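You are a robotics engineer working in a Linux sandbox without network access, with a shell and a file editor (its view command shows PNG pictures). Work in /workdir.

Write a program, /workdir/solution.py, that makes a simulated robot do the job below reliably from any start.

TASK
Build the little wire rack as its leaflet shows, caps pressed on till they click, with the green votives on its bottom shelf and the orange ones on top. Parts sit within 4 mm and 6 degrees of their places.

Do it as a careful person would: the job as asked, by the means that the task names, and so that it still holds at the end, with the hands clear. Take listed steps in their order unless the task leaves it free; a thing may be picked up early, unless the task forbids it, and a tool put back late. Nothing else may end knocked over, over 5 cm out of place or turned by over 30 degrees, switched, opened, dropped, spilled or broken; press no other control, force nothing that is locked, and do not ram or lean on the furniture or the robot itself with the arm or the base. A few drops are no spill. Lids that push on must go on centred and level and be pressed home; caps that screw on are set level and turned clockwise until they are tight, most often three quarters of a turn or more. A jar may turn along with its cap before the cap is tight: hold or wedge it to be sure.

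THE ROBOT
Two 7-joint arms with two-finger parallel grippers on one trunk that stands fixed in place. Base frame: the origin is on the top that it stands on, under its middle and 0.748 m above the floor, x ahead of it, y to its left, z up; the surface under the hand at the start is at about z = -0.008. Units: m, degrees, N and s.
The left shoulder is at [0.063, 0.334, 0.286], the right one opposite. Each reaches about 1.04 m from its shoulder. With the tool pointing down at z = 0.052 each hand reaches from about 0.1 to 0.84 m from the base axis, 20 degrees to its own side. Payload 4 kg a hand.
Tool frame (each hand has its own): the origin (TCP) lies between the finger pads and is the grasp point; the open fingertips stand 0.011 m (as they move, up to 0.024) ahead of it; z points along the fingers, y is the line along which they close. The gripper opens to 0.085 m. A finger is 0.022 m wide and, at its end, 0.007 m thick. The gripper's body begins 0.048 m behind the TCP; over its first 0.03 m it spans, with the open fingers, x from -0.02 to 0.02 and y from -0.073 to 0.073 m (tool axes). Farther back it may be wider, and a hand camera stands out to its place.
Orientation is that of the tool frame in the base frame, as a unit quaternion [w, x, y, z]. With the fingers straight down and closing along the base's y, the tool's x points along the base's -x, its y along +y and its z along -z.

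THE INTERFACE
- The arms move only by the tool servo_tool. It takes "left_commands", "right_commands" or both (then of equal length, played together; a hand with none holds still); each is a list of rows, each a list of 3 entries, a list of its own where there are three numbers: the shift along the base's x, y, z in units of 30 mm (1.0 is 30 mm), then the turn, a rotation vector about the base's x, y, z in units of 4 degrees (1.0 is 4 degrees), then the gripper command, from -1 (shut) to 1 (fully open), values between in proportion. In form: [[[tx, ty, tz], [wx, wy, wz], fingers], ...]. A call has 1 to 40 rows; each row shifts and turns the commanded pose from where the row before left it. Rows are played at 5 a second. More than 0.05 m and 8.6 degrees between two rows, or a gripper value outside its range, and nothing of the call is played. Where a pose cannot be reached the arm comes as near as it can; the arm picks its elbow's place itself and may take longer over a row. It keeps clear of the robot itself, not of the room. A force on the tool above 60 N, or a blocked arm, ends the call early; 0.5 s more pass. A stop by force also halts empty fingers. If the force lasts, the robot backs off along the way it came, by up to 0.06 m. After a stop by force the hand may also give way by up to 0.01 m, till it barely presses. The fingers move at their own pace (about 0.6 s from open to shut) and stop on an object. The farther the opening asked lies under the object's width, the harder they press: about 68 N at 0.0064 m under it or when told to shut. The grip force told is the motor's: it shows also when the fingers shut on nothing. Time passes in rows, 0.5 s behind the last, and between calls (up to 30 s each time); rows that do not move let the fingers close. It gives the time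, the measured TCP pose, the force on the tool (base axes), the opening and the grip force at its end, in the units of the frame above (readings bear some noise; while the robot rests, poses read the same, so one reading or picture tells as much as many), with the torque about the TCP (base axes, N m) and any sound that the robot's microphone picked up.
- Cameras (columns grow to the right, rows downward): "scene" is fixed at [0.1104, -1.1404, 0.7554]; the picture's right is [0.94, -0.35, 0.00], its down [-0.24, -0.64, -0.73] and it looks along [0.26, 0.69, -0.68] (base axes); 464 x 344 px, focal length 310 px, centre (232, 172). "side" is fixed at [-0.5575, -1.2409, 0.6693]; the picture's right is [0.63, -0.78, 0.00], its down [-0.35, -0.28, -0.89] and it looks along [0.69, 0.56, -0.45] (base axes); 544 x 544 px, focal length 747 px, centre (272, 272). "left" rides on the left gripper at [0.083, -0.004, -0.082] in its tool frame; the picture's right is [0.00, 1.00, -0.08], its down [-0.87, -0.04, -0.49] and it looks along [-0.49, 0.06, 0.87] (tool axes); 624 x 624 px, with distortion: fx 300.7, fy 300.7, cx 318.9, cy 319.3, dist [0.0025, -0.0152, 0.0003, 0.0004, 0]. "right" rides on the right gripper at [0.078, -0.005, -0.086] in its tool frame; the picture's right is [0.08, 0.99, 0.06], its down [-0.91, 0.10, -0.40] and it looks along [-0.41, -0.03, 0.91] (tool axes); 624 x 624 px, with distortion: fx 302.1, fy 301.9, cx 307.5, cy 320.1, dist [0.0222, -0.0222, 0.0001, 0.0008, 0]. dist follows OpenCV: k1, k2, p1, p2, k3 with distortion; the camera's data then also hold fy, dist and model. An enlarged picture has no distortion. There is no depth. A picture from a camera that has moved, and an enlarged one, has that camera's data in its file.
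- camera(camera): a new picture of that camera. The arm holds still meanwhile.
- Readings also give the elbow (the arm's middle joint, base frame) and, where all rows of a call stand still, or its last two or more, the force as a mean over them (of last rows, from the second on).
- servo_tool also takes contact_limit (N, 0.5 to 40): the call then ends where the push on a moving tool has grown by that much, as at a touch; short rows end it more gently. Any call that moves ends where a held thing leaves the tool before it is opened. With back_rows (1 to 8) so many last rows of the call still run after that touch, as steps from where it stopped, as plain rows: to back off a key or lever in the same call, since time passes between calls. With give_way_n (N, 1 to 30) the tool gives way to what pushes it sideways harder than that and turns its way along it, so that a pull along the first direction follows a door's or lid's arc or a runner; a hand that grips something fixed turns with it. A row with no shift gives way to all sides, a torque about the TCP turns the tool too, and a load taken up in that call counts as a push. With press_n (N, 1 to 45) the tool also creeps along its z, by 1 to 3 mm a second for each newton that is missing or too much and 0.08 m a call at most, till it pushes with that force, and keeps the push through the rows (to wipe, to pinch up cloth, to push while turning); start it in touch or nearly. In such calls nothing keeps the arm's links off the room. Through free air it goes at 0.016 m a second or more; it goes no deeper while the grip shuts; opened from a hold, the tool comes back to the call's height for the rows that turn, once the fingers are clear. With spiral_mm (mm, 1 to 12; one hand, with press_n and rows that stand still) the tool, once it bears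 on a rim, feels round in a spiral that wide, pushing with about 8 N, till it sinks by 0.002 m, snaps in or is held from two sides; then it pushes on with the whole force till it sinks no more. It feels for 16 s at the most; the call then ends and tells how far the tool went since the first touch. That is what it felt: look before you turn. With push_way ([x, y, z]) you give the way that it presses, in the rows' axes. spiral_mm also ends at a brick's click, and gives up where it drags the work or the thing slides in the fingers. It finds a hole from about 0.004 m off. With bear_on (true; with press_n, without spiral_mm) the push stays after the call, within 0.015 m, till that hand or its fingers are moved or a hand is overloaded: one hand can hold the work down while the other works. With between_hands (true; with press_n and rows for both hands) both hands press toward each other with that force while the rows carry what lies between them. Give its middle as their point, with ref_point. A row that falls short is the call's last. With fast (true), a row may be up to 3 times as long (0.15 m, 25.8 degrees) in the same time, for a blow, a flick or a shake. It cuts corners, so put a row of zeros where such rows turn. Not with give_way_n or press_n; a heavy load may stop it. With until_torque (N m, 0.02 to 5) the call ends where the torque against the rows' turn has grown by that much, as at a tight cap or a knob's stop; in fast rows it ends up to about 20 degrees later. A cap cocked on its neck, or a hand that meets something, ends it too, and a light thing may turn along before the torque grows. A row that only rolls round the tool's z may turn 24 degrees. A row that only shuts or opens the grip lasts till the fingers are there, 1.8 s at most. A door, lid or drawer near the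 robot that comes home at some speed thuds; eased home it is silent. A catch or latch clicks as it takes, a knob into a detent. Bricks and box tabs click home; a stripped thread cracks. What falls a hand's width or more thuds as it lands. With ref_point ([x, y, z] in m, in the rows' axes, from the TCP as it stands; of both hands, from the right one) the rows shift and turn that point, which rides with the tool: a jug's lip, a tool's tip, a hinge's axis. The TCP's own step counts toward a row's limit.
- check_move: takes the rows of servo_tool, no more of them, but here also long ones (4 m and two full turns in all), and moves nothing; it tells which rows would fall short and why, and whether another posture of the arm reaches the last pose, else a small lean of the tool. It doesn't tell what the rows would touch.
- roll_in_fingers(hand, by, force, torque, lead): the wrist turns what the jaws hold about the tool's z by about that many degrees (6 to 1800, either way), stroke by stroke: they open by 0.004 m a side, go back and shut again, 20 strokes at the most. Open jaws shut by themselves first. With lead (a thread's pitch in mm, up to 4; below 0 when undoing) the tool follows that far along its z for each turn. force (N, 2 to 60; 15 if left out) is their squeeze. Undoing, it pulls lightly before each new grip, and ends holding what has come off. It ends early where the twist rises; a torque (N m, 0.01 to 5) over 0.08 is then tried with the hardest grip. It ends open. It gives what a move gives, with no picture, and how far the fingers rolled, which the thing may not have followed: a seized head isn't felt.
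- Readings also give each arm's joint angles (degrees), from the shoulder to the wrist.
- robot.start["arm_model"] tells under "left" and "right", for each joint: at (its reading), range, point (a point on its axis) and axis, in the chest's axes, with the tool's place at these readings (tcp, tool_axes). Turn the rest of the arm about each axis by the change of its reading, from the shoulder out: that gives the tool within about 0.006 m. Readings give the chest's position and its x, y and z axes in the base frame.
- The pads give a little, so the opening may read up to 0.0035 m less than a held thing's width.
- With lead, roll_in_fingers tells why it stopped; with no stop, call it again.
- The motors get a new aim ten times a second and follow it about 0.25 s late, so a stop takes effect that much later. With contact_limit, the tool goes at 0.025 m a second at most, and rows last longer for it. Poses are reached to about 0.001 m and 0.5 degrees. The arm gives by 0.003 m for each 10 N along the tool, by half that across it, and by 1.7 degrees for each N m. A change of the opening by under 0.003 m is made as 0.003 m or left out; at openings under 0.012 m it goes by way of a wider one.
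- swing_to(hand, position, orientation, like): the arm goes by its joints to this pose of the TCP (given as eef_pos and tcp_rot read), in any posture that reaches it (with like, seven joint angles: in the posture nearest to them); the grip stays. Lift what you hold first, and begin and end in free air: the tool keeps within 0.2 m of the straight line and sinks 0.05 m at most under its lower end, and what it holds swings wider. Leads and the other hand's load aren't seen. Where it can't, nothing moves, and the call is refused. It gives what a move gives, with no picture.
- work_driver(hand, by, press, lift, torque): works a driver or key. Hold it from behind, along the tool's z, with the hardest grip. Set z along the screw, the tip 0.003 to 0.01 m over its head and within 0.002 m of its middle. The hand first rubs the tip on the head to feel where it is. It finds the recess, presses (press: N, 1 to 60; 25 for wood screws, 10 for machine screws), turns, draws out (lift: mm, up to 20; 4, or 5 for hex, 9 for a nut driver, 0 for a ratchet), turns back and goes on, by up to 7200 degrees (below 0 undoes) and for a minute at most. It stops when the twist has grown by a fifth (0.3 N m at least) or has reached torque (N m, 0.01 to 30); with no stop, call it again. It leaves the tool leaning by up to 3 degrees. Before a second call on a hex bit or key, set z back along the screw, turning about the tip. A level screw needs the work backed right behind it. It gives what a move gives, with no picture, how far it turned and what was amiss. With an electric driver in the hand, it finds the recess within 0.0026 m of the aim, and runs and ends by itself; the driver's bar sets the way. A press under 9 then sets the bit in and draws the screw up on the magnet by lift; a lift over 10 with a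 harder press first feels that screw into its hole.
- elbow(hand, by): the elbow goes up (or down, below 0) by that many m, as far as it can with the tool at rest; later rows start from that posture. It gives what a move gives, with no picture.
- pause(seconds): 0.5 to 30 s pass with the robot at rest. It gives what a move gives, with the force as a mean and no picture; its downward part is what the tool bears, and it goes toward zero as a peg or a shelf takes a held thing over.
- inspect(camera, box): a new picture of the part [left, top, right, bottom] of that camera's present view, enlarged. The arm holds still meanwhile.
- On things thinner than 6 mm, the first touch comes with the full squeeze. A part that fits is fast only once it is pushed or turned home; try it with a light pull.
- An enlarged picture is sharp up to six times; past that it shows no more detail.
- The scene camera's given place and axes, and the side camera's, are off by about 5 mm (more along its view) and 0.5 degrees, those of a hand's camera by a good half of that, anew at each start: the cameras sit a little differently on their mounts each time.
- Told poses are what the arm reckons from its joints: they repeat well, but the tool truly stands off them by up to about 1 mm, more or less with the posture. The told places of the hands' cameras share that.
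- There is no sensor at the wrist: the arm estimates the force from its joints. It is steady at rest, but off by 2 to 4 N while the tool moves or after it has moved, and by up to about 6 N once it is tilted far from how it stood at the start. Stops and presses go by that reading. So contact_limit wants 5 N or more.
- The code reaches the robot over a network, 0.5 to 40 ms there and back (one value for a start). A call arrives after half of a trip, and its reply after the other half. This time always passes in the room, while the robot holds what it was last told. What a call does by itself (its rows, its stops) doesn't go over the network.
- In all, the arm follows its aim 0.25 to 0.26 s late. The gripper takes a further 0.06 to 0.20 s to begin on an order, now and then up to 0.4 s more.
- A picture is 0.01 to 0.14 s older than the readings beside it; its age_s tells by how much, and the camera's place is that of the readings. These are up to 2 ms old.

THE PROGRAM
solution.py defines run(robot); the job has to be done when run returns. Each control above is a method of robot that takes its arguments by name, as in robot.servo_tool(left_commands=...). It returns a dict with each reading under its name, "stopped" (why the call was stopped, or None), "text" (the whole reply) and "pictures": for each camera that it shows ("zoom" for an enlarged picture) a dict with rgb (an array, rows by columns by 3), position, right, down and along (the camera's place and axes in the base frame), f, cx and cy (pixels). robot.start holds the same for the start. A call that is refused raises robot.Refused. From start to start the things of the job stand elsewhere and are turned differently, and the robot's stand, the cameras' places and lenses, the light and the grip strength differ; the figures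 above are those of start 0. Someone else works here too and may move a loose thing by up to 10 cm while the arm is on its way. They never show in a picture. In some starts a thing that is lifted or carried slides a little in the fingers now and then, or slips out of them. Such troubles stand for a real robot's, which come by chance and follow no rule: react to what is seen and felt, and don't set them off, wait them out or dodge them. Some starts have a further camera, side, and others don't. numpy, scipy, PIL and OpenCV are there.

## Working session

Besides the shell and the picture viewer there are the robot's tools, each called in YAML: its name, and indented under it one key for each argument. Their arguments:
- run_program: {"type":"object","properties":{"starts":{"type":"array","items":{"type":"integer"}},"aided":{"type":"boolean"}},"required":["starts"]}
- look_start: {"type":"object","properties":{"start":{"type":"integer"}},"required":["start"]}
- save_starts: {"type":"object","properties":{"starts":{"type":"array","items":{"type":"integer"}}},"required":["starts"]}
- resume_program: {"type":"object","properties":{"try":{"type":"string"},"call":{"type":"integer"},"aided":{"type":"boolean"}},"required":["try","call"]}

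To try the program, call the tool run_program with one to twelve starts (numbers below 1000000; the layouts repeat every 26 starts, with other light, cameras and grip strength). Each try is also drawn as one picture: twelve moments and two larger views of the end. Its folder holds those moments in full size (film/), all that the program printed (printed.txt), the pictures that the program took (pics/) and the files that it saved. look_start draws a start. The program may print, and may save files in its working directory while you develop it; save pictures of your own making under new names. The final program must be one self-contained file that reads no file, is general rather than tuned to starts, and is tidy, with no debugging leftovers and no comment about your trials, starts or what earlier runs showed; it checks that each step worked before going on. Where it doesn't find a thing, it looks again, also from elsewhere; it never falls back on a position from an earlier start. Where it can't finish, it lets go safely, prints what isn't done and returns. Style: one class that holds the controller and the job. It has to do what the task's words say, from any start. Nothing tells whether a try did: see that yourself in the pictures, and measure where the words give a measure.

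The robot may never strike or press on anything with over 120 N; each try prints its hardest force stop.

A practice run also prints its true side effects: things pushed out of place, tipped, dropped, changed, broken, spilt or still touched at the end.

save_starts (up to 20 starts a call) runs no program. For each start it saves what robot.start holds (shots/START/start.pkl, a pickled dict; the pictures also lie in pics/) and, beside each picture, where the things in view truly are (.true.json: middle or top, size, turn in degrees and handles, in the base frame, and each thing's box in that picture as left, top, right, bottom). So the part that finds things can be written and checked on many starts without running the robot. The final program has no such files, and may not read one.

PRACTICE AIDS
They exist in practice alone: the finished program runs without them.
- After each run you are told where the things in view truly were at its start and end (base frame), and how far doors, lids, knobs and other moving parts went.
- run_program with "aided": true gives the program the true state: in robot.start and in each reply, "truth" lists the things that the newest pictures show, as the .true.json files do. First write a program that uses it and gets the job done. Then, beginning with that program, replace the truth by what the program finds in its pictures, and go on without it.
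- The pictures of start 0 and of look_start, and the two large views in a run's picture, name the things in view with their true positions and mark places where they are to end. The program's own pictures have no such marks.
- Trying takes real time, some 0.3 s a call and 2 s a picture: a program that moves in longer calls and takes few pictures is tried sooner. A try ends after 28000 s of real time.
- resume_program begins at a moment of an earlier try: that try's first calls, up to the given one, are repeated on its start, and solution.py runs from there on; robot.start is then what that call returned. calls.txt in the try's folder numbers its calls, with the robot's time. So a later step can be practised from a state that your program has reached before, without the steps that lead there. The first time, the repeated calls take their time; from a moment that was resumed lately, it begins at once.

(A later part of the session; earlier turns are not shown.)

```bash
cd /workdir && cat cfg.txt && cat mk.sh && ls src && wc -l src/*.py
```

```text
{'inj':{136:[('high',8,0),('high',8,1),('yaw',1.2),('rail',)]}}
cd /workdir; if [ "$1" = final ]; then cat src/*.py > solution.py; else cat src/*.py dbg.py $1 > solution.py; fi; python -c "import solution"
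a_head.py
b_edges.py
c_parts.py
d_hand.py
e_find.py
f_arm.py
g_job.py
    81 src/a_head.py
   294 src/b_edges.py
   237 src/c_parts.py
    78 src/d_hand.py
   437 src/e_find.py
   194 src/f_arm.py
   718 src/g_job.py
  2039 total
```

```bash
cd /workdir && grep -n "sides\|0.1, 0.05\|look_from_above" src/*.py
```

```text
src/c_parts.py:78:def from_above(height, bite, width, room, asides=(0,), least_tilt=-45):
src/c_parts.py:82:            for aside in asides for tilt in np.arange(least_tilt, 46, 9) * DEG]
src/c_parts.py:86:    """Grips on a round part from all sides, for when it has fallen; the deeper and the wider open, the better."""
src/d_hand.py:24:    return np.array([[(x, y, z) for *sides, z in piece for x in sides[:2] for y in sides[2:]] for piece in pieces]) * MM
src/e_find.py:90:        bar, ends, sides = line * (along < 58), line * (abs(along - 75) < 9), (abs(across - 9) < 4) * (along < 58)
src/e_find.py:92:                             bar / bar.sum() - 0.5 * ends / ends.sum() - 0.7 * sides / sides.sum())
src/g_job.py:282:    def look_from_above(self, pose, middle, hands, side=0):
src/g_job.py:319:            hand = self.look_from_above(self.rack.pose, middle, self.hands, side)
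src/g_job.py:398:        self.look_from_above(part.pose, part.kind.whole.at.mean(0), [hand], side)
src/g_job.py:566:        marks, sides = part.kind.marks, (0, 0.1, -0.1)
src/g_job.py:569:            sides = np.sign(inverse(part.place)[1, 3]) * np.array([0.1, 0.05, 0.15])
src/g_job.py:570:        for side in sides:
```

```bash
cd /workdir && sed -n 1,380p src/g_job.py
```

```text
# ---------------------------------------------------------------- the job

ROUNDS = {"right": [(-10, 0), (-55, 0), (-95, 0), (-50, 1), (-24, 1), (2, 1), (28, 1), (32, 0)],
          "left": [(-2, 0), (-8, 1), (-35, 1), (-40, 0)]}
PARKED = {"right": -85, "left": 35}
SET_DOWN = Record(depth=0.0, leeway=0.01, marks=[])


class Setback(Exception):
    """Something has not worked as meant."""


class RackBuilder:
    def __init__(self, robot):
        self.robot, self.troubles = robot, (Setback, robot.Refused, ArithmeticError, ValueError, cv2.error)
        self.hands = [Record(name=name, side=side, shoulder=np.array([0.06, -0.33 * side, 0.2857]), opening=0.085,
                             load=None, grip=None, hold=None, parked=False)
                      for name, side in (("right", 1), ("left", -1))]
        self.clicked, self.scans = False, 0
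        self.note(robot.start)
        for hand in self.hands:
            picture = robot.start["pictures"][hand.name]
            hand.lens = picture["rgb"], picture["f"], (picture["cx"], picture["cy"])
            hand.mount = hand.told_mount = inverse(hand.tool) @ self.camera_pose(picture)
        self.table, self.scale, self.kit, self.steps = -0.005, None, None, None
        self.at_first = Record(views=[], middles=[], edges=[])
        self.rack, self.loose, self.fitted, self.unclicked = None, [], [], 0
        self.fixtures, self.holders, self.phantoms = trunk_blocks(), [], []

    # ------------------------------------------------------------ moving

    def note(self, reply):
        for hand in self.hands:
            if hand.name + "_eef_pos" in reply:
                axes = Rotation.from_quat(np.roll(reply[hand.name + "_tcp_rot"], -1)).as_matrix()
                hand.tool = frame(reply[hand.name + "_eef_pos"], axes)
                hand.force, hand.width = np.array(reply[hand.name + "_ft_force"]), reply[hand.name + "_gripper_width"]
        self.clicked |= any(sound in str(reply.get("heard")) for sound in ("snap", "click"))

    def call(self, control, **arguments):
        reply = getattr(self.robot, control)(**arguments)
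        self.note(reply)
        for hand in self.hands:
            if hand.load:
                hand.load.pose = hand.tool @ hand.hold
                if hand.width < hand.opening + MM:
                    name, hand.load = hand.load.kind.name, None
                    raise Setback(f"a {name} slipped out of the fingers")
        return reply

    def move(self, hand, *poses, step=0.03, rest=2, **limits):
        """Go straight through the poses; tells whether that went without a stop."""
        fingers, rows = min(hand.opening / 0.0425 - 1, 1.0), []
        for last, pose in zip((hand.tool, *poses), poses):
            shift, turn = (pose - last)[:3, 3], rotvec(pose[:3, :3] @ last[:3, :3].T) / DEG
            count = int(max(np.linalg.norm(shift) / step, np.linalg.norm(turn) / 4)) + 1
            rows += [[(shift / count / 0.03).tolist(), (turn / count / 4).tolist(), fingers]] * count
        rows += [[[0, 0, 0], [0, 0, 0], fingers]] * rest
        return not any(self.call("servo_tool", **{hand.name + "_commands": rows[first:first + 40]}, **limits)["stopped"]
                       for first in range(0, len(rows), 40))

    def touch_down(self, hand, height):
        """Sink gently, to that height at most; tells whether the hand met something."""
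        return not self.move(hand, shifted(hand.tool, (height - hand.tool[2, 3]) * Z), step=1.2 * MM, contact_limit=6)

    def set_fingers(self, hand, opening):
        if opening != hand.opening:
            hand.opening = opening
            self.move(hand, rest=3)

    def swing(self, hand, tool):
        """Go by the joints, or row by row where that is refused; tells whether that went without a stop."""
        angles = posture(hand, tool) / DEG * (hand.side, 1, 1, 1, -hand.side, 1, -hand.side)
        quaternion = np.roll(Rotation.from_matrix(tool[:3, :3]).as_quat(), 1)
        try:
            return not self.call("swing_to", hand=hand.name, position=tool[:3, 3].tolist(),
                                 orientation=quaternion.tolist(), like=angles.tolist())["stopped"]
        except self.robot.Refused:
            return self.move(hand, *sweep(hand, hand.tool, tool))

    def other(self, hand):
        return self.hands[hand is self.hands[0]]

    def obstacles(self, *ignored):
        return self.fixtures + self.holders + blocks_of(*without(self.loose + self.fitted, *ignored))

    def fly(self, hand, goal):
        other = self.other(hand)
        balls = hand_balls(hand.width, hand.load and hand.load.kind, hand.hold)
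        way = route(hand, hand.tool, goal, balls, self.obstacles(hand.load) + arm_blocks(other, other.tool), self.table)
        if way is None:
            raise Setback(f"the {hand.name} arm has no clear way")
        up, swings, down = way
        hand.parked = False
        if not (self.move(hand, *up, step=0.045, rest=0) and all(self.swing(hand, pose) for pose in swings)
                and self.move(hand, *down) and np.linalg.norm((hand.tool - goal)[:3, 3]) < 0.01):
            raise Setback(f"the {hand.name} arm was stopped on its way")

    @staticmethod
    def lookout(hand, degrees, radius, height, tilt=0.0):
        position = hand.shoulder * (1, 1, 0) + radius * bearing(degrees * DEG) + height * Z
        return frame(position, pointing(degrees * DEG, tilt))

    def parking(self, hand):
        return self.lookout(hand, PARKED[hand.name], 0.34, 0.42)

    def park(self, hand):
        if not hand.parked:
            self.fly(hand, self.parking(hand))
            hand.parked = True

    def travel(self, hand, goal):
        self.park(self.other(hand))
        self.fly(hand, goal)

    # ------------------------------------------------------------ looking

    @staticmethod
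    def camera_pose(picture):
        left, _, right = np.linalg.svd(np.array([picture["right"], picture["down"], picture["along"]]).T)
        return frame(picture["position"], left @ right)

    def picture(self, hand, box):
        picture = self.call("inspect", camera=hand.name, box=[int(edge) for edge in box])["pictures"]["zoom"]
        hand.tool = self.camera_pose(picture) @ inverse(hand.told_mount)
        return make_view(hand, picture["rgb"], picture["f"], (picture["cx"] - 0.5, picture["cy"] - 0.5))

    def zoom(self, hand, shape, pose, margin):
        """An enlarged view of the shape; None if too little of it is in sight."""
        wide = make_view(hand, *hand.lens)
        points, pixels, _ = outline(shape, pose, wide)
        if len(points) < max(12, 0.2 * len(shape.at)):
            return None
        low, high, size = pixels.min(0), pixels.max(0), len(wide.hidden)
        depth = np.median(apply(inverse(wide.pose) @ pose, points)[:, 2])
        half = int(np.clip(max(high - low) / 2 + margin * wide.f / depth + 6, size / 12, size / 2))
        middle = np.clip((low + high) // 2, half, size - half)
        return self.picture(hand, [*(middle - half), *(middle + half)])

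    def calibrate(self, hand):
        """Find how the camera sits on the hand, from its view of the open finger pads."""
        wide, views = make_view(hand, *hand.lens), []
        for pad in apply(hand.tool, np.array([(3, 45, -5), (3, -45, -5)]) * MM):
            half = int(0.03 * wide.f / apply(inverse(wide.pose), pad)[2])
            middle = np.clip(project(wide, pad).astype(int), half, len(wide.hidden) - half)
            views.append(self.picture(hand, [*(middle - half), *(middle + half)]))
            views[-1].pose, views[-1].hidden[:] = hand.told_mount, 0
        tool = find_tool(views)
        if tool is not None:
            hand.mount = inverse(tool) @ hand.told_mount

    def scan(self, around=None):
        """Sharp views of the table, or only around a point; each time from somewhat different places."""
        views, turn = [], (0, 11, -11)[self.scans % 3]
        self.scans += 1
        stops = [(hand, self.lookout(hand, degrees + turn, 0.31 + 0.19 * far, 0.34, -5 * DEG * far))
                 for hand in self.hands for degrees, far in ROUNDS[hand.name]]
        if around is not None:
            nearest = np.argsort([apart(apply(tool, 0.08 * X), around) for _, tool in stops])[:4]
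            stops = [stops[index] for index in sorted(nearest)]
        for hand, tool in stops:
            with contextlib.suppress(Setback):
                self.travel(hand, tool)
                if hand.mount is hand.told_mount and hand.width > 0.084:
                    self.calibrate(hand)
                views.append(stitched([self.picture(hand, (u, v, u + 224, v + 224))
                                       for v in (0, 200) for u in (0, 200, 400)]))
        return views

    def size_up(self, views):
        """Learn the kit's scale, the table's height and where the leaflets and the wall behind them stand."""
        rough = gauge(views, TABLE, self.table)
        fine = rough is not None and regauge(spot(views, make_kit(rough[0])["shelf"], TABLE, rough[1], [])[:2])
        if fine:
            self.scale, self.table = rough[0] * fine[0], fine[1]
            self.kit, self.steps = make_kit(self.scale), make_steps(self.scale)
            boards = leaflets(views, TABLE, self.table)
            walls = [upright(board.pose[:3, 3], yaw_of(board.pose)) @ frame(0.28 * Y) for board in boards[:1]]
            self.fixtures += boards + [block(wall, -1, 1, (1.5, 0.2)) for wall in walls]

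    def missing(self, name):
        return COUNTS[name] - sum(part.kind.name == name for part in self.loose + self.fitted)

    def note_holder(self, views, part):
        """The blocks that posts and rails wait on stay in the way after these have left them."""
        k, rests = self.scale * MM, part.kind.rests
        if not rests or abs(part.pose[2, 3] - self.table - rests) > 3 * MM:
            return
        if part.kind.name == "rail":
            self.holders.append(block(part.pose @ frame(20 * k * Y), -rests, LEG * k, (81 * k, 36 * k)))
            return
        if clearance(part.pose[None, :3, 3], self.holders) > 4 * MM:
            self.holders.append(holder_of(views, part, self.scale) or block(part.pose, -rests, 0, rounding=0.02))
        self.holders.append(block(part.pose, 0, STUD * k, rounding=5 * MM))

    def candidates(self, views, kind, around):
        """What may be the missing parts of a kind: standing as at the start or, once work has begun, anyhow."""
        area, known = area_around(around), self.loose + self.fitted
        found = spot(views, kind, area, self.table, known)
        if not self.rack or sum(margin(part) > 0.15 for part in found) >= self.missing(kind.name):
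            return found
        step = next(step for step in self.steps if len(step.done) < len(step.places))
        deck, top = (self.rack.pose @ step.places[0])[2, 3], area_around(self.rack.pose[:3, 3], 0.14)
        for where, level in (area, self.table + BLOCK * self.scale * MM * (not kind.rests)), (top, deck):
            found += spot(views, amended(kind, waiting=kind.marks), where, level - kind.rests, known)
        for where, level in ((area, self.table), (top, deck)) if kind.fallen else ():
            found += seek(views, kind.fallen, where, level, (90, 180) if around is None else range(15, 181, 15))
        return found

    def credible(self, part, last):
        """Weigh a candidate by where the lost part was last and by earlier tries; tells whether it can be that part."""
        middle = middle_of(part)
        part.match -= 0.05 * sum(apart(part.pose[:3, 3], point) < 0.008 for point in self.phantoms)
        if last is not None and apart(middle, last[:3, 3]) < 0.04 and part.pose[:3, 2] @ last[:3, 2] > 0.7:
            part.match += 0.08 * (not part.kind.waiting)
        return clearance(middle[None], self.fixtures) > -5 * MM and (part.kind.waiting or margin(part) > 0)

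    def foreign(self, part):
        """Whether the candidate is some other thing, which stood apart from the kit before the work began."""
        first = self.at_first
        return first.edges and beyond(first.edges, middle_of(part)) > 0.04 and trace_of(part, first.views) > 0.25

    def survey(self, last=None):
        """Find the parts whose places are unknown: first around a lost part's last pose, then all over the table."""
        near = None if last is None else last[:3, 3]
        for around, needed in (near, 0.04), (None, 0), (near, -0.04), (None, -0.08):
            views = self.scan(around)
            if not self.kit:
                self.size_up(views)
                self.at_first.views = [halved(view) for view in views]
            for names in LOOK_ALIKES if self.kit else ():
                found = [part for name in filter(self.missing, names)
                         for part in self.candidates(views, self.kit[name], around) if self.credible(part, last)]
                for part in likeliest(found, self.loose + self.fitted):
                    if self.missing(part.kind.name) and margin(part) > needed and not self.foreign(part):
                        self.loose.append(part)
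                        self.note_holder(views, part)
            del views
            if not any(map(self.missing, COUNTS)):
                return

    def find_again(self, lost):
        """Seek a part anew, along with those that stood in one holder with it."""
        self.loose = [part for part in without(self.loose, lost)
                      if not (part.kind.rests and lost.kind.rests and apart(part.pose[:3, 3], lost.pose[:3, 3]) < 0.1)]
        self.survey(lost.pose)

    def measure(self, hand, marks, pose, reach, slack, needed=1):
        """Sight the marks of a thing near the pose; gives its true pose, or None if too few of them show."""
        sightings = []
        for mark in marks:
            view = self.zoom(hand, mark.shape, pose @ frame(mark.offset), reach)
            seen = view and sight(view, mark, pose, reach, slack[3:] * (len(marks) == 1))
            if seen and seen.match > 0.35:
                sightings.append(seen)
        return consensus(pose, sightings, slack, needed)

    def feel(self, hand):
        """Measure how the part sits in the fingers; tells whether it could be seen."""
        kind, pose = hand.load.kind, hand.tool @ hand.hold
        shots = [(view, mark) for mark in kind.held
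                 if (view := self.zoom(hand, mark.shape, pose @ frame(mark.offset), 14 * MM))]
        held = held_pose(shots, kind, hand.tool @ hand.hold, hand.tool)
        if held is not None:
            hand.hold = inverse(hand.tool) @ held
        return held is not None

    @staticmethod
    def tipped(hand):
        """Whether the hand holds a shelf that was last seen tipped in the fingers."""
        return hand.load.kind.name == "shelf" and tilt_of(hand.grip.pose @ hand.hold) > 4 * DEG

    def check_hold(self, hand):
        """Like feel, but a shelf that has tipped must be taken anew."""
        seen = self.feel(hand)
        if self.tipped(hand):
            raise Setback("a shelf has tipped in the fingers")
        return seen

    def look_from_above(self, pose, middle, hands, side=0):
        """Bring a camera over a point of a thing, to look at it across its length; gives the camera's hand.

        side: how far along the thing's y the camera is to stand off, if that matters.
        """
        options, blocks = [], self.obstacles()
        for hand in hands:
            balls = hand_balls(hand.width)
            for half, more, tilt in itertools.product((90, 270), range(-66, 90, 22), (0, 15, -15, 30, -30)):
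                yaw = yaw_of(pose) + (half + more) * DEG
                tool = frame(apply(pose, middle), pointing(yaw, tilt * DEG)) @ frame((-0.03, 0, -0.15))
                cost = strain(hand, tool) + abs(tilt) / 15 + max(abs(more) - 22, 0) / 8 + 0.3 * hand.parked
                cost += 60 * abs((inverse(pose) @ tool @ hand.mount)[1, 3] - middle[1] - side) if side else 0
                for higher in (0, 0.05, 0.1, 0.15) if cost < np.inf else ():
                    station = raised(hand, tool, tool[2, 3] + higher)
                    if room(hand, station, balls, blocks + column_blocks(self.other(hand)), 0.03) >= 0.03:
                        options.append((cost + 20 * higher + 0.1 * abs(wrap(yaw - yaw_of(hand.tool))), hand, station))
                        break
        if not options:
            raise Setback("no camera can be brought over the work")
        _, hand, tool = min(options, key=lambda option: option[0])
        self.travel(hand, tool)
        return hand

    def set_rack(self, pose):
        for part in self.fitted:
            part.pose = pose @ part.place

    def find_rack(self, step):
        """Measure where the rack stands, at the level that the step works on."""
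        covers = blocks_of(*(amended(part, pose=part.place) for part in step.done))
        marks = [mark for mark in step.marks if clearance(mark.offset[None], covers) > MM]
        marks += [Record(shape=mark.shape, offset=apply(part.place, mark.offset))
                  for part in step.done if step.name != "rail" for mark in part.kind.marks]
        middle = np.mean([mark.offset for mark in step.marks], axis=0)
        slack = STANDING * (1, 1, 6 if len(self.fitted) == 1 else 1, 1, 1, 1)
        for side in 0, 0.08, -0.08:
            hand = self.look_from_above(self.rack.pose, middle, self.hands, side)
            pose = self.measure(hand, marks, self.rack.pose, 10 * MM, slack, needed=3)
            if pose is not None:
                self.set_rack(pose)
                return
            around = self.rack.pose[:3, 3]
            deck = max(part.place[2, 3] + part.kind.rings[0] for part in self.fitted if "shelf" in part.kind.name)
            kind = amended(self.rack.kind, waiting=marks, rings=(deck, self.rack.kind.rings[1]))
            for found in spot(self.scan(around), kind, area_around(around), self.table, self.loose)[:1]:
                if found.match > 0.35:
                    yaw = yaw_of(self.rack.pose)
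                    self.set_rack(upright(found.pose[:3, 3], yaw + wrap(yaw_of(found.pose) - yaw, np.pi)))
        raise Setback("the rack is not to be found")

    # ------------------------------------------------------------ planning

    def choose(self, parts, place, coming=(), gone=()):
        """The part, the hand, the grip and the part's turns that make the move to the place easiest."""
        kind, best = parts[0].kind, Record(cost=np.inf)
        leaving = parts if len(parts) == 1 else []
        outs = [way_out(part, self.obstacles(part, *gone) + list(coming)) for part in parts]
        for hand in sorted(self.hands, key=lambda hand: hand.parked):
            others = [*column_blocks(self.other(hand)), *coming]
            sites = [Record(part=part, pose=part.pose, out=out, blocks=self.obstacles(part, *gone) + others)
                     for part, out in zip(parts, outs)]
            goal = Record(pose=self.rack.pose @ place, out=np.zeros(3), blocks=self.obstacles(*leaving, *gone) + others)
            for grip in sorted(kind.grips, key=lambda grip: grip.cost):
                cost = grip.cost + 0.5 * hand.parked
                if not (cost < best.cost and all(handy_turns(kind, grip, site.pose) for site in (goal, sites[0]))
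                        and takes(kind, grip)):
                    continue
                starts = stations(hand, kind, grip, sites, self.table, best.cost - cost)
                ends = starts and stations(hand, kind, grip, [goal], self.table, best.cost - cost)
                plans = [Record(cost=cost + start.cost + end.cost + 0.1 * abs(start.wrist - end.wrist), hand=hand,
                                part=start.site.part, out=start.site.out, grip=grip, spin=start.turn,
                                place=place @ end.turn) for end in ends for start in starts]
                for plan in sorted(plans, key=lambda plan: plan.cost)[:3]:
                    if plan.cost < best.cost and self.passable(plan, gone):
                        best = plan
        return best

    def first_plan(self, parts, places):
        return next((plan for place in places if (plan := self.choose(parts, place)).cost < np.inf), None)

    def passable(self, plan, gone):
        """Whether the laden arm has a way from the part to the place, past the other arm where that parks."""
        start, end = plan.part.pose @ plan.spin @ plan.grip.pose, self.rack.pose @ plan.place @ plan.grip.pose
        other, laden = self.other(plan.hand), hand_balls(plan.grip.width, plan.part.kind, inverse(plan.grip.pose))
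        blocks = self.obstacles(plan.part, *gone) + arm_blocks(other, self.parking(other))
        return bool(route(plan.hand, shifted(start, LIFT * Z + plan.out), hovering(end), laden, blocks, self.table))

    def free_places(self):
        """A few places on the table, in the rack's frame, that lie among the kit's parts and have the most room."""
        blocks = self.obstacles() + [solid for hand in self.hands for solid in column_blocks(hand)]
        middle, rated, points = np.mean([solid.pose[:3, 3] for solid in self.holders], axis=0), [], []
        for x, y in itertools.product(np.arange(-0.36, 0.37, 0.02), repeat=2):
            point = np.array([middle[0] + x, middle[1] + y, self.table])
            if beyond(self.at_first.middles, point) < 0:
                space = min(clearance(point[None] + 0.01 * Z, blocks, enough=0.08),
                            apart(point, self.rack.pose[:3, 3]) - 0.13,
                            *(apart(point, hand.shoulder) - 0.2 for hand in self.hands))
                if space > 0.035:
```

```bash
cd /workdir && sed -n 380,720p src/g_job.py
```

```text
                if space > 0.035:
                    rated.append((space - 0.1 * np.hypot(x, y), point))
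        for _, point in sorted(rated, key=lambda item: -item[0]):
            if all(apart(point, other) > 0.07 for other in points):
                points.append(point)
        return [inverse(self.rack.pose) @ frame(point) for point in points[:6]]

    # ------------------------------------------------------------ handling a part

    def locate(self, hand, part, marks, needed=1):
        slack = part.kind.slack * (1, 1, 4 if needed > 1 else 1, 1, 1, 1)
        pose = self.measure(hand, marks, part.pose, 8 * MM, slack, needed)
        if pose is None:
            self.phantoms.append(part.pose[:3, 3])
            raise Setback(f"a {part.kind.name} is not where it should be")
        return pose

    def look_at(self, hand, part, marks, side=0):
        self.look_from_above(part.pose, part.kind.whole.at.mean(0), [hand], side)
        return self.locate(hand, part, marks, min(len(marks), 3))

    def approach(self, hand, part, station):
        """Bring the hand before the part, and measure from close by where that stands."""
        kind = part.kind
        if kind.waiting and len(kind.spins) == 2:
            part.pose = self.look_at(hand, part, kind.waiting)
        self.travel(hand, backed(part.pose @ station))
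        if kind.waiting:
            pose = self.locate(hand, part, kind.held or kind.waiting)
            if len(kind.spins) > 2:
                part.pose = pose
            elif apart((pose @ station)[:3, 3], (part.pose @ station)[:3, 3]) > 2.5 * MM:
                raise Setback(f"a {kind.name} has moved")

    def grasp(self, hand, kind, grip, tool):
        """Slide the open fingers over the part and shut them. A grip that fails is less likely to be chosen again."""
        hand.grip, hand.opening = grip, grip.opening
        self.move(hand, backed(tool, 0.04), step=0.008)
        self.move(hand, tool, step=0.004, contact_limit=10)
        if np.linalg.norm((hand.tool - tool)[:3, 3]) < 2.5 * MM:
            self.set_fingers(hand, grip.width - 5 * MM if kind.name == "votive" else 0.0)
            if max(grip.width - 4 * MM, MM) < hand.width < grip.widest:
                return
        for other in kind.grips:
            other.cost += 2 * (other.point == grip.point)
        raise Setback(f"the fingers got no hold on a {kind.name}")

    def pick(self, plan):
        hand, part, station = plan.hand, plan.part, plan.spin @ plan.grip.pose
        self.approach(hand, part, station)
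        self.grasp(hand, part.kind, plan.grip, part.pose @ station)
        hand.load, hand.hold = part, inverse(hand.tool) @ part.pose @ plan.spin
        hand.hold[1, 3] = inverse(plan.grip.pose)[1, 3]
        plan.origin = inverse(self.rack.pose) @ part.pose @ plan.spin
        self.move(hand, shifted(hand.tool, LIFT * Z), shifted(hand.tool, LIFT * Z + plan.out), step=0.006, rest=0)
        if part.kind.name == "shelf":
            self.move(hand, *climb(hand, hand.tool, 0.18))
            self.check_hold(hand)

    def press(self, hand, force, done):
        """Push down a little harder each time, without drifting sideways, till done() or the force is reached."""
        start, pushed = hand.tool[:3, 3], np.zeros(3)
        while not done() and hand.force[2] < force and pushed[2] > -0.035:
            shift = 0.7 * (start - hand.tool[:3, 3]) * (1, 1, 0) - 1.5 * MM * Z
            pushed += shift
            if not self.move(hand, shifted(hand.tool, shift), rest=1):
                return
        sunk = (start - hand.tool[:3, 3]) * Z
        if pushed.any():
            self.move(hand, shifted(hand.tool, -pushed - sunk), step=3 * MM)

    def seat(self, hand, tool, step):
        """Lower the held part till it bears, feeling round if it catches; tells whether the tool got to the pose."""
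        def proud():
            return (hand.tool - tool)[2, 3]

        self.move(hand, shifted(tool, (step.depth + 0.04) * Z), step=0.008)
        for gap in step.leeway + 0.008, step.leeway:
            if not self.move(hand, shifted(tool, (step.depth + gap) * Z), step=0.004, contact_limit=8):
                return False
        free, lowest = hand.force[2], tool[2, 3] - step.leeway - 3 * MM
        bears = self.touch_down(hand, lowest)
        if step.depth and proud() > 3 * MM:
            self.move(hand, rest=5, press_n=10, spiral_mm=3, push_way=[0, 0, -1])
            bears = proud() > -3 * MM and self.touch_down(hand, lowest)
        if bears and proud() < step.depth - 3 * MM:
            self.press(hand, free + 15, lambda: proud() < 1.5 * MM)
        return bears and abs(proud() + 0.7 * MM) < step.leeway

    def sound(self, hand, step, place):
        """Measure how high a rail sits in the fingers, by standing it on the deck beside its sockets.

        If it has ridden up so far that the fingertips would meet the shelf, take it anew while it stands there.
        """
        stand = self.rack.pose @ shifted(place, (5 * MM, -0.3 * place[1, 3], step.depth))
        tool = stand @ inverse(hand.hold)
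        tool[2, 3] = (stand @ hand.grip.pose)[2, 3]
        for _ in range(3):
            self.move(hand, shifted(tool, 0.035 * Z), step=0.008)
            if not self.touch_down(hand, tool[2, 3] - 0.022):
                return
            ridden = (tool - hand.tool)[2, 3]
            hand.hold = inverse(shifted(tool, -ridden * Z)) @ stand
            if ridden < 3.5 * MM:
                return
            rail, hand.load = hand.load, None
            self.set_fingers(hand, hand.grip.opening)
            self.move(hand, shifted(hand.tool, ridden * Z), step=0.003)
            self.set_fingers(hand, 0.0)
            hand.load, hand.hold = rail, inverse(tool) @ stand

    def aim(self, hand, step, place):
        """Measure where the rack stands from just over the place, by a pin or socket that is to take the held part."""
        footprint, ahead = blocks_of(Record(kind=hand.load.kind, pose=place)), apply(hand.tool, 0.08 * X)
        seats = [mark for mark in step.marks if clearance(mark.offset[None], footprint) < MM]
        for mark in sorted(seats, key=lambda mark: apart(apply(self.rack.pose, mark.offset), ahead))[:2]:
            pose = self.measure(hand, [mark], self.rack.pose, 6 * MM, STANDING * (1, 1, 0, 0, 0, 0))
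            if pose is not None:
                self.set_rack(pose)
                return

    def put(self, hand, step, place):
        """Bring the held part to the place and seat it. If it can't be seen in the fingers, try to either side too."""
        kind = hand.load.kind
        distance = 0.1 if kind.name == "shelf" else 0.065
        for aside in 0, 5 * MM, -5 * MM:
            self.travel(hand, hovering(self.rack.pose @ place @ inverse(hand.hold), distance))
            seen = self.check_hold(hand)
            self.aim(hand, step, place)
            if kind.name == "rail":
                self.sound(hand, step, place)
            tool = self.rack.pose @ place @ inverse(hand.hold) @ frame((not seen) * aside * X)
            seated = self.seat(hand, tool, step)
            if seated and kind.name == "shelf":
                self.feel(hand)
            if seated and not self.tipped(hand):
                return
            self.move(hand, shifted(hand.tool, ((tool - hand.tool)[2, 3] + step.depth + 0.015) * Z), step=0.006)
        raise Setback(f"a {kind.name} would not go into its place")

    def release(self, hand):
        hand.load = None
        if hand.grip:
            opening, hand.grip = hand.grip.opening, None
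            self.set_fingers(hand, max(opening, hand.width + 3 * MM))
            self.move(hand, backed(hand.tool, 0.02), backed(hand.tool), step=0.008)

    def set_down(self, hand, step, pose):
        """Lower the held part into the pose. A shelf that hangs tipped levels itself as it comes to rest."""
        tool = pose @ (hand.grip.pose if self.tipped(hand) else inverse(hand.hold))
        droop = pose[2, 3] - apply(tool @ hand.hold, hand.load.kind.whole.at)[:, 2].min()
        self.travel(hand, shifted(hovering(tool), droop * Z))
        self.seat(hand, tool, step)

    def put_back(self, plan):
        """Set the held part down where it came from, else on a free place, else straight below the hand."""
        hand, kind = plan.hand, plan.part.kind
        roomy = [place for place in self.free_places()
                 if clearance(apply(self.rack.pose @ place, kind.whole.at), self.obstacles(plan.part)) > 5 * MM]
        holder = amended(SET_DOWN, depth=STUD * MM if kind.rests else 0.0)
        for step, place in (holder, plan.origin), *((SET_DOWN, place) for place in roomy):
            with contextlib.suppress(*self.troubles):
                if hand.load:
                    self.set_down(hand, step, self.rack.pose @ place)
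                return
        self.touch_down(hand, self.table)

    def click(self, hand, cap):
        """Press a cap home with the shut fingertips; tells whether it clicked."""
        axes = hand.tool[:3, :3]
        tips = (-9 * MM * np.sign(round(axes[2, 0], 1)), 0, fingertip(0))
        tool = frame(apply(cap.pose, CAP * self.scale * MM * Z) - axes @ tips, axes)
        self.set_fingers(hand, 0.0)
        for force in 46, 52, 52:
            self.move(hand, shifted(tool, 0.012 * Z), step=0.008)
            self.move(hand, shifted(tool, 0.006 * Z))
            force += hand.force[2]
            if self.touch_down(hand, tool[2, 3] - 6 * MM):
                self.press(hand, force, lambda: self.clicked)
            self.move(hand, shifted(hand.tool, 0.01 * Z), backed(tool, 0.045), step=0.008)
            if self.clicked:
                break
        return self.clicked

    def check(self, hand, part):
        """See that the part sits in its place; in doubt, look again from elsewhere."""
        marks, sides = part.kind.marks, (0, 0.1, -0.1)
        if part.kind.name == "rail":
            # Seen from outside the rack, its bars blend with the shelf's wires.
            sides = np.sign(inverse(part.place)[1, 3]) * np.array([0.1, 0.05, 0.15])
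        for side in sides:
            with contextlib.suppress(Setback):
                in_view = not side and len(part.kind.spins) > 2
                pose = self.locate(hand, part, marks) if in_view else self.look_at(hand, part, marks, side)
                if sits(part.kind, pose, part.pose):
                    return
        raise Setback(f"a {part.kind.name} is off its place")

    def carry(self, plan, step=SET_DOWN):
        """Take the part to the place, and check that it sits there; tells whether it does."""
        hand, part = plan.hand, plan.part
        try:
            self.pick(plan)
            self.clicked = False
            self.put(hand, step, plan.place)
            self.release(hand)
            part.place, part.pose = plan.place, self.rack.pose @ plan.place
            snaps = part.kind.name == "cap" and step is not SET_DOWN
            if snaps and (self.clicked or self.click(hand, part)):
                return True
            if part.kind.waiting:
                self.check(hand, part)
                self.unclicked += snaps
                return True
        except self.troubles as trouble:
            print(f"Setback: {trouble}; looking again.")
            if hand.load:
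                self.put_back(plan)
            self.release(hand)
        self.find_again(part)
        return False

    def beds(self, part, places):
        """Ways to lay a fallen part on the places such that one more move can stand it up."""
        for place, yaw in itertools.product(places, (90, 270, 0, 180)):
            bed = place @ resting(part.kind, np.zeros(3), rot(yaw * DEG * Z) @ rot(90 * DEG * X))
            if self.choose([amended(part, pose=self.rack.pose @ bed)], place, gone=[part]).cost < np.inf:
                yield bed

    def righting(self, part):
        """The move that stands a fallen part on a free place; failing that, lays it there more handily or as it is."""
        places = self.free_places()
        as_it_is = resting(part.kind, np.zeros(3), (inverse(self.rack.pose) @ part.pose)[:3, :3])
        elsewhere = [place @ as_it_is for place in places
                     if apart((self.rack.pose @ place)[:3, 3], part.pose[:3, 3]) > 0.1]
        for lean in 0.22, 0.6:
            part.kind = amended(part.kind, lean=lean)
            if plan := self.first_plan([part], itertools.chain(places, self.beds(part, places[:2]), elsewhere[:2])):
                return plan
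        return None

    # ------------------------------------------------------------ the steps

    def waiting_for(self, step):
        return [part for part in self.loose if part.kind.name == step.name and part.kind.waiting
                and (not step.colour or (part.redness > 0.2) == (step.colour == "orange"))]

    def cost_later(self, part, place, steps):
        """How hard it will be to bring the part to the place once these steps are done."""
        coming = [Record(kind=self.kit[step.name], pose=self.rack.pose @ seat)
                  for step in steps for seat in step.places]
        gone = [other for step in steps for other in self.waiting_for(step)]
        return min(self.choose([part], place, blocks_of(*coming), gone).cost, 100)

    def clear_site(self):
        """Move aside the caps and votives that the rising rack would shut in."""
        for step in self.steps[5], self.steps[7]:
            for _ in range(len(step.places) + 1):
                shut_in = [part for part in self.waiting_for(step)
                           if apart(part.pose[:3, 3], self.rack.pose[:3, 3]) < 0.25
                           and self.cost_later(part, frame(0.24 * Z), self.steps[:5]) > 4]
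                plan = shut_in and self.first_plan(shut_in, self.free_places())
                if not plan:
                    break
                self.carry(plan)

    def plan_for(self, step, place):
        """The easiest move, or None. Of the two shelves, the one goes first that the rack would hem in more."""
        parts = self.waiting_for(step)
        if step is self.steps[2]:
            plans = filter(None, (self.first_plan([part], [place]) for part in parts))
            return min(plans, default=None,
                       key=lambda plan: plan.cost - self.cost_later(plan.part, self.steps[4].places[0], self.steps[:4]))
        on_rack = [part for part in parts if (abs((inverse(self.rack.pose) @ part.pose)[:2, 3]) < (0.135, 0.085)).all()]
        return self.first_plan(on_rack[:1] or parts, [place]) if parts else None

    def fit(self, step, place):
        """Get a part into this place of the rack. Where no move will do, take a fresh look at all the loose parts."""
        fresh_looks = 2
        for attempt in range(14):
            fallen = next((part for part in self.loose if not part.kind.waiting), None)
            if fallen and (plan := self.righting(fallen)):
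                self.carry(plan)
                continue
            if attempt or not step.done:
                self.find_rack(step)
            if plan := self.plan_for(step, place):
                if self.carry(plan, step):
                    return plan.part
            elif fresh_looks:
                fresh_looks, self.loose = fresh_looks - 1, []
                self.survey()
            else:
                raise Setback(f"no {step.name} is to be seen where a hand can take it")
        raise Setback(f"a {step.name} could not be fitted")

    def prepare(self):
        for hand in self.hands:
            self.move(hand, *climb(hand, hand.tool, 0.42))
        self.survey()
        if self.missing("footed shelf"):
            raise Setback("the footed shelf is not to be seen")
        self.at_first.middles = [middle_of(part) for part in self.loose]
        if not any(map(self.missing, COUNTS)):
            self.at_first.edges = [point for part in self.loose for mark in part.kind.waiting
                                   for point in apply(part.pose, mark.offset + mark.shape.at[::4])]
        self.rack = next(part for part in self.loose if part.kind.name == "footed shelf")
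        self.rack.place, self.loose, self.fitted = np.eye(4), without(self.loose, self.rack), [self.rack]
        self.clear_site()

    def assemble(self):
        for step in self.steps:
            for place in step.places[len(step.done):]:
                part = self.fit(step, place)
                self.loose = without(self.loose, part)
                self.fitted.append(part)
                step.done.append(part)

    def left_undone(self):
        undone = [f"{len(step.places) - len(step.done)} x {' '.join(filter(None, (step.colour, step.name)))} not fitted"
                  for step in self.steps or make_steps(1.0) if len(step.done) < len(step.places)]
        return undone + ([f"{self.unclicked} x cap not heard to click"] if self.unclicked else [])

    def build(self):
        try:
            self.prepare()
            self.assemble()
        except self.troubles as trouble:
            print(f"Stopped: {trouble}.")
        for hand in self.hands:
            with contextlib.suppress(*self.troubles):
                self.release(hand)
                self.park(hand)
        undone = self.left_undone()
        print(f"Not done: {', '.join(undone)}." if undone else "The rack is built and stocked.")


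def run(robot):
    RackBuilder(robot).build()
```

```bash
cd /workdir && grep -n "def sits" -A14 src/*.py; grep -n "tolerance" src/*.py; cat z4.py; cat ends.py; ls runs | tail -20; df -h . | tail -1
```

```text
src/c_parts.py:207:def sits(kind, pose, place):
src/c_parts.py-208-    """Whether a part that is seen in this pose is in the place."""
src/c_parts.py-209-    off = inverse(place) @ pose
src/c_parts.py-210-    turn = max(tilt_of(off), abs(wrap(yaw_of(off), np.pi)) * (len(kind.spins) == 2))
src/c_parts.py-211-    allowed = {"votive": 3.2, "rail": (7, 5, 5)}.get(kind.name, 5)
src/c_parts.py-212-    return np.linalg.norm(off[:3, 3] / MM / allowed) < 1 and turn < 3 * DEG
src/c_parts.py-213-
src/c_parts.py-214-
src/c_parts.py-215-def block(pose, low, high, half=(0, 0), rounding=0.0):
src/c_parts.py-216-    """A box along the pose's z whose upright edges are rounded; a cylinder if it is all rounding."""
src/c_parts.py-217-    pose, half = pose @ frame((low + high) / 2 * Z), np.array([*half, (high - low) / 2])
src/c_parts.py-218-    return Record(pose=pose, half=half, rounding=rounding, span=abs(pose[:3, :3]) @ (half + (rounding, rounding, 0)))
src/c_parts.py-219-
src/c_parts.py-220-
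src/c_parts.py-221-def blocks_of(*parts):
import glob,re,sys,numpy as np
for f in sorted(glob.glob(f'runs/{sys.argv[1]}*/log.txt')):
    kind=None;out=[];snaps=0;mx=0
    L=open(f).read().split('\n')
    for i,l in enumerate(L):
        c=l.split('|')[0]
        if ' PLAN ' in l:
            kind=l.split('PLAN ')[1].split(' [')[0].rsplit(' ',1)[0]
            if 'ASIDE' in l: out.append(f'{c}:aside {kind}')
        if 'SEAT False' in l: out.append(f'{c}:SEATFALSE {kind}')
        if 'NONE' in l: out.append(f'{c}:NONE {l.split()[2]} {kind}')
        if 'spiral' in l or 'press' in l: out.append(f'{c}:spiral {kind}')
        if '!!' in l: out.append(f'{c}:'+l.split('!!')[1][:40])
        if 'snap' in l or 'click' in l: snaps+=1
        m=re.search(r'F \[(.*?)\]',l)
        if m: mx=max(mx,np.linalg.norm(np.array(m[1].replace('-',' -').split(),float)))
        m=re.search(r'M feel #\d+ \[(.*?)\]',l)
        if m:
            v=np.array(m[1].replace('-',' -').split(),float)
            if abs(v[:3]).max()>2.8 or abs(v[3:]).max()>3: out.append(f'{c}:slid {kind} {v[2]} {v[4]}')
        if kind=='rail' and 'M put' in l:
            z=[float(re.search(r'\[(.*?)\]',x)[1].split()[-1]) for x in L[i+1:i+3]]
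            if abs(z[0]-z[1]-35)>3: out.append(f'{c}:rail {z[0]-z[1]-35:.1f}')
    print(f.split('/')[1],'snaps',snaps,'maxF %.0f'%mx,L[-2].split('END')[-1],out)
import glob,sys,cv2,numpy as np
ims=[]
for d in sorted(glob.glob(f'runs/{sys.argv[1]}*')):
    im=cv2.imread(sorted(glob.glob(d+'/film/*.png'))[-1])[20:380,130:530];im=np.clip(im*(120/np.median(im.max(2))),0,255).astype(np.uint8)
    cv2.putText(im,d.split('start')[1],(5,25),0,.8,(0,255,255),2);ims.append(im)
ims+=[ims[0]*0]*(-len(ims)%4);cv2.imwrite('v/a.png',np.vstack([np.hstack(ims[i:i+4]) for i in range(0,len(ims),4)]))
033_start107
033_start108
033_start109
033_start98
033_start99
034_start98
035_start123
036_start124
036_start125
036_start126
036_start127
036_start128
036_start129
036_start130
036_start131
036_start132
036_start133
036_start134
036_start135
038_start136
/dev/vda        252G  5.9G   76G   8% /
```

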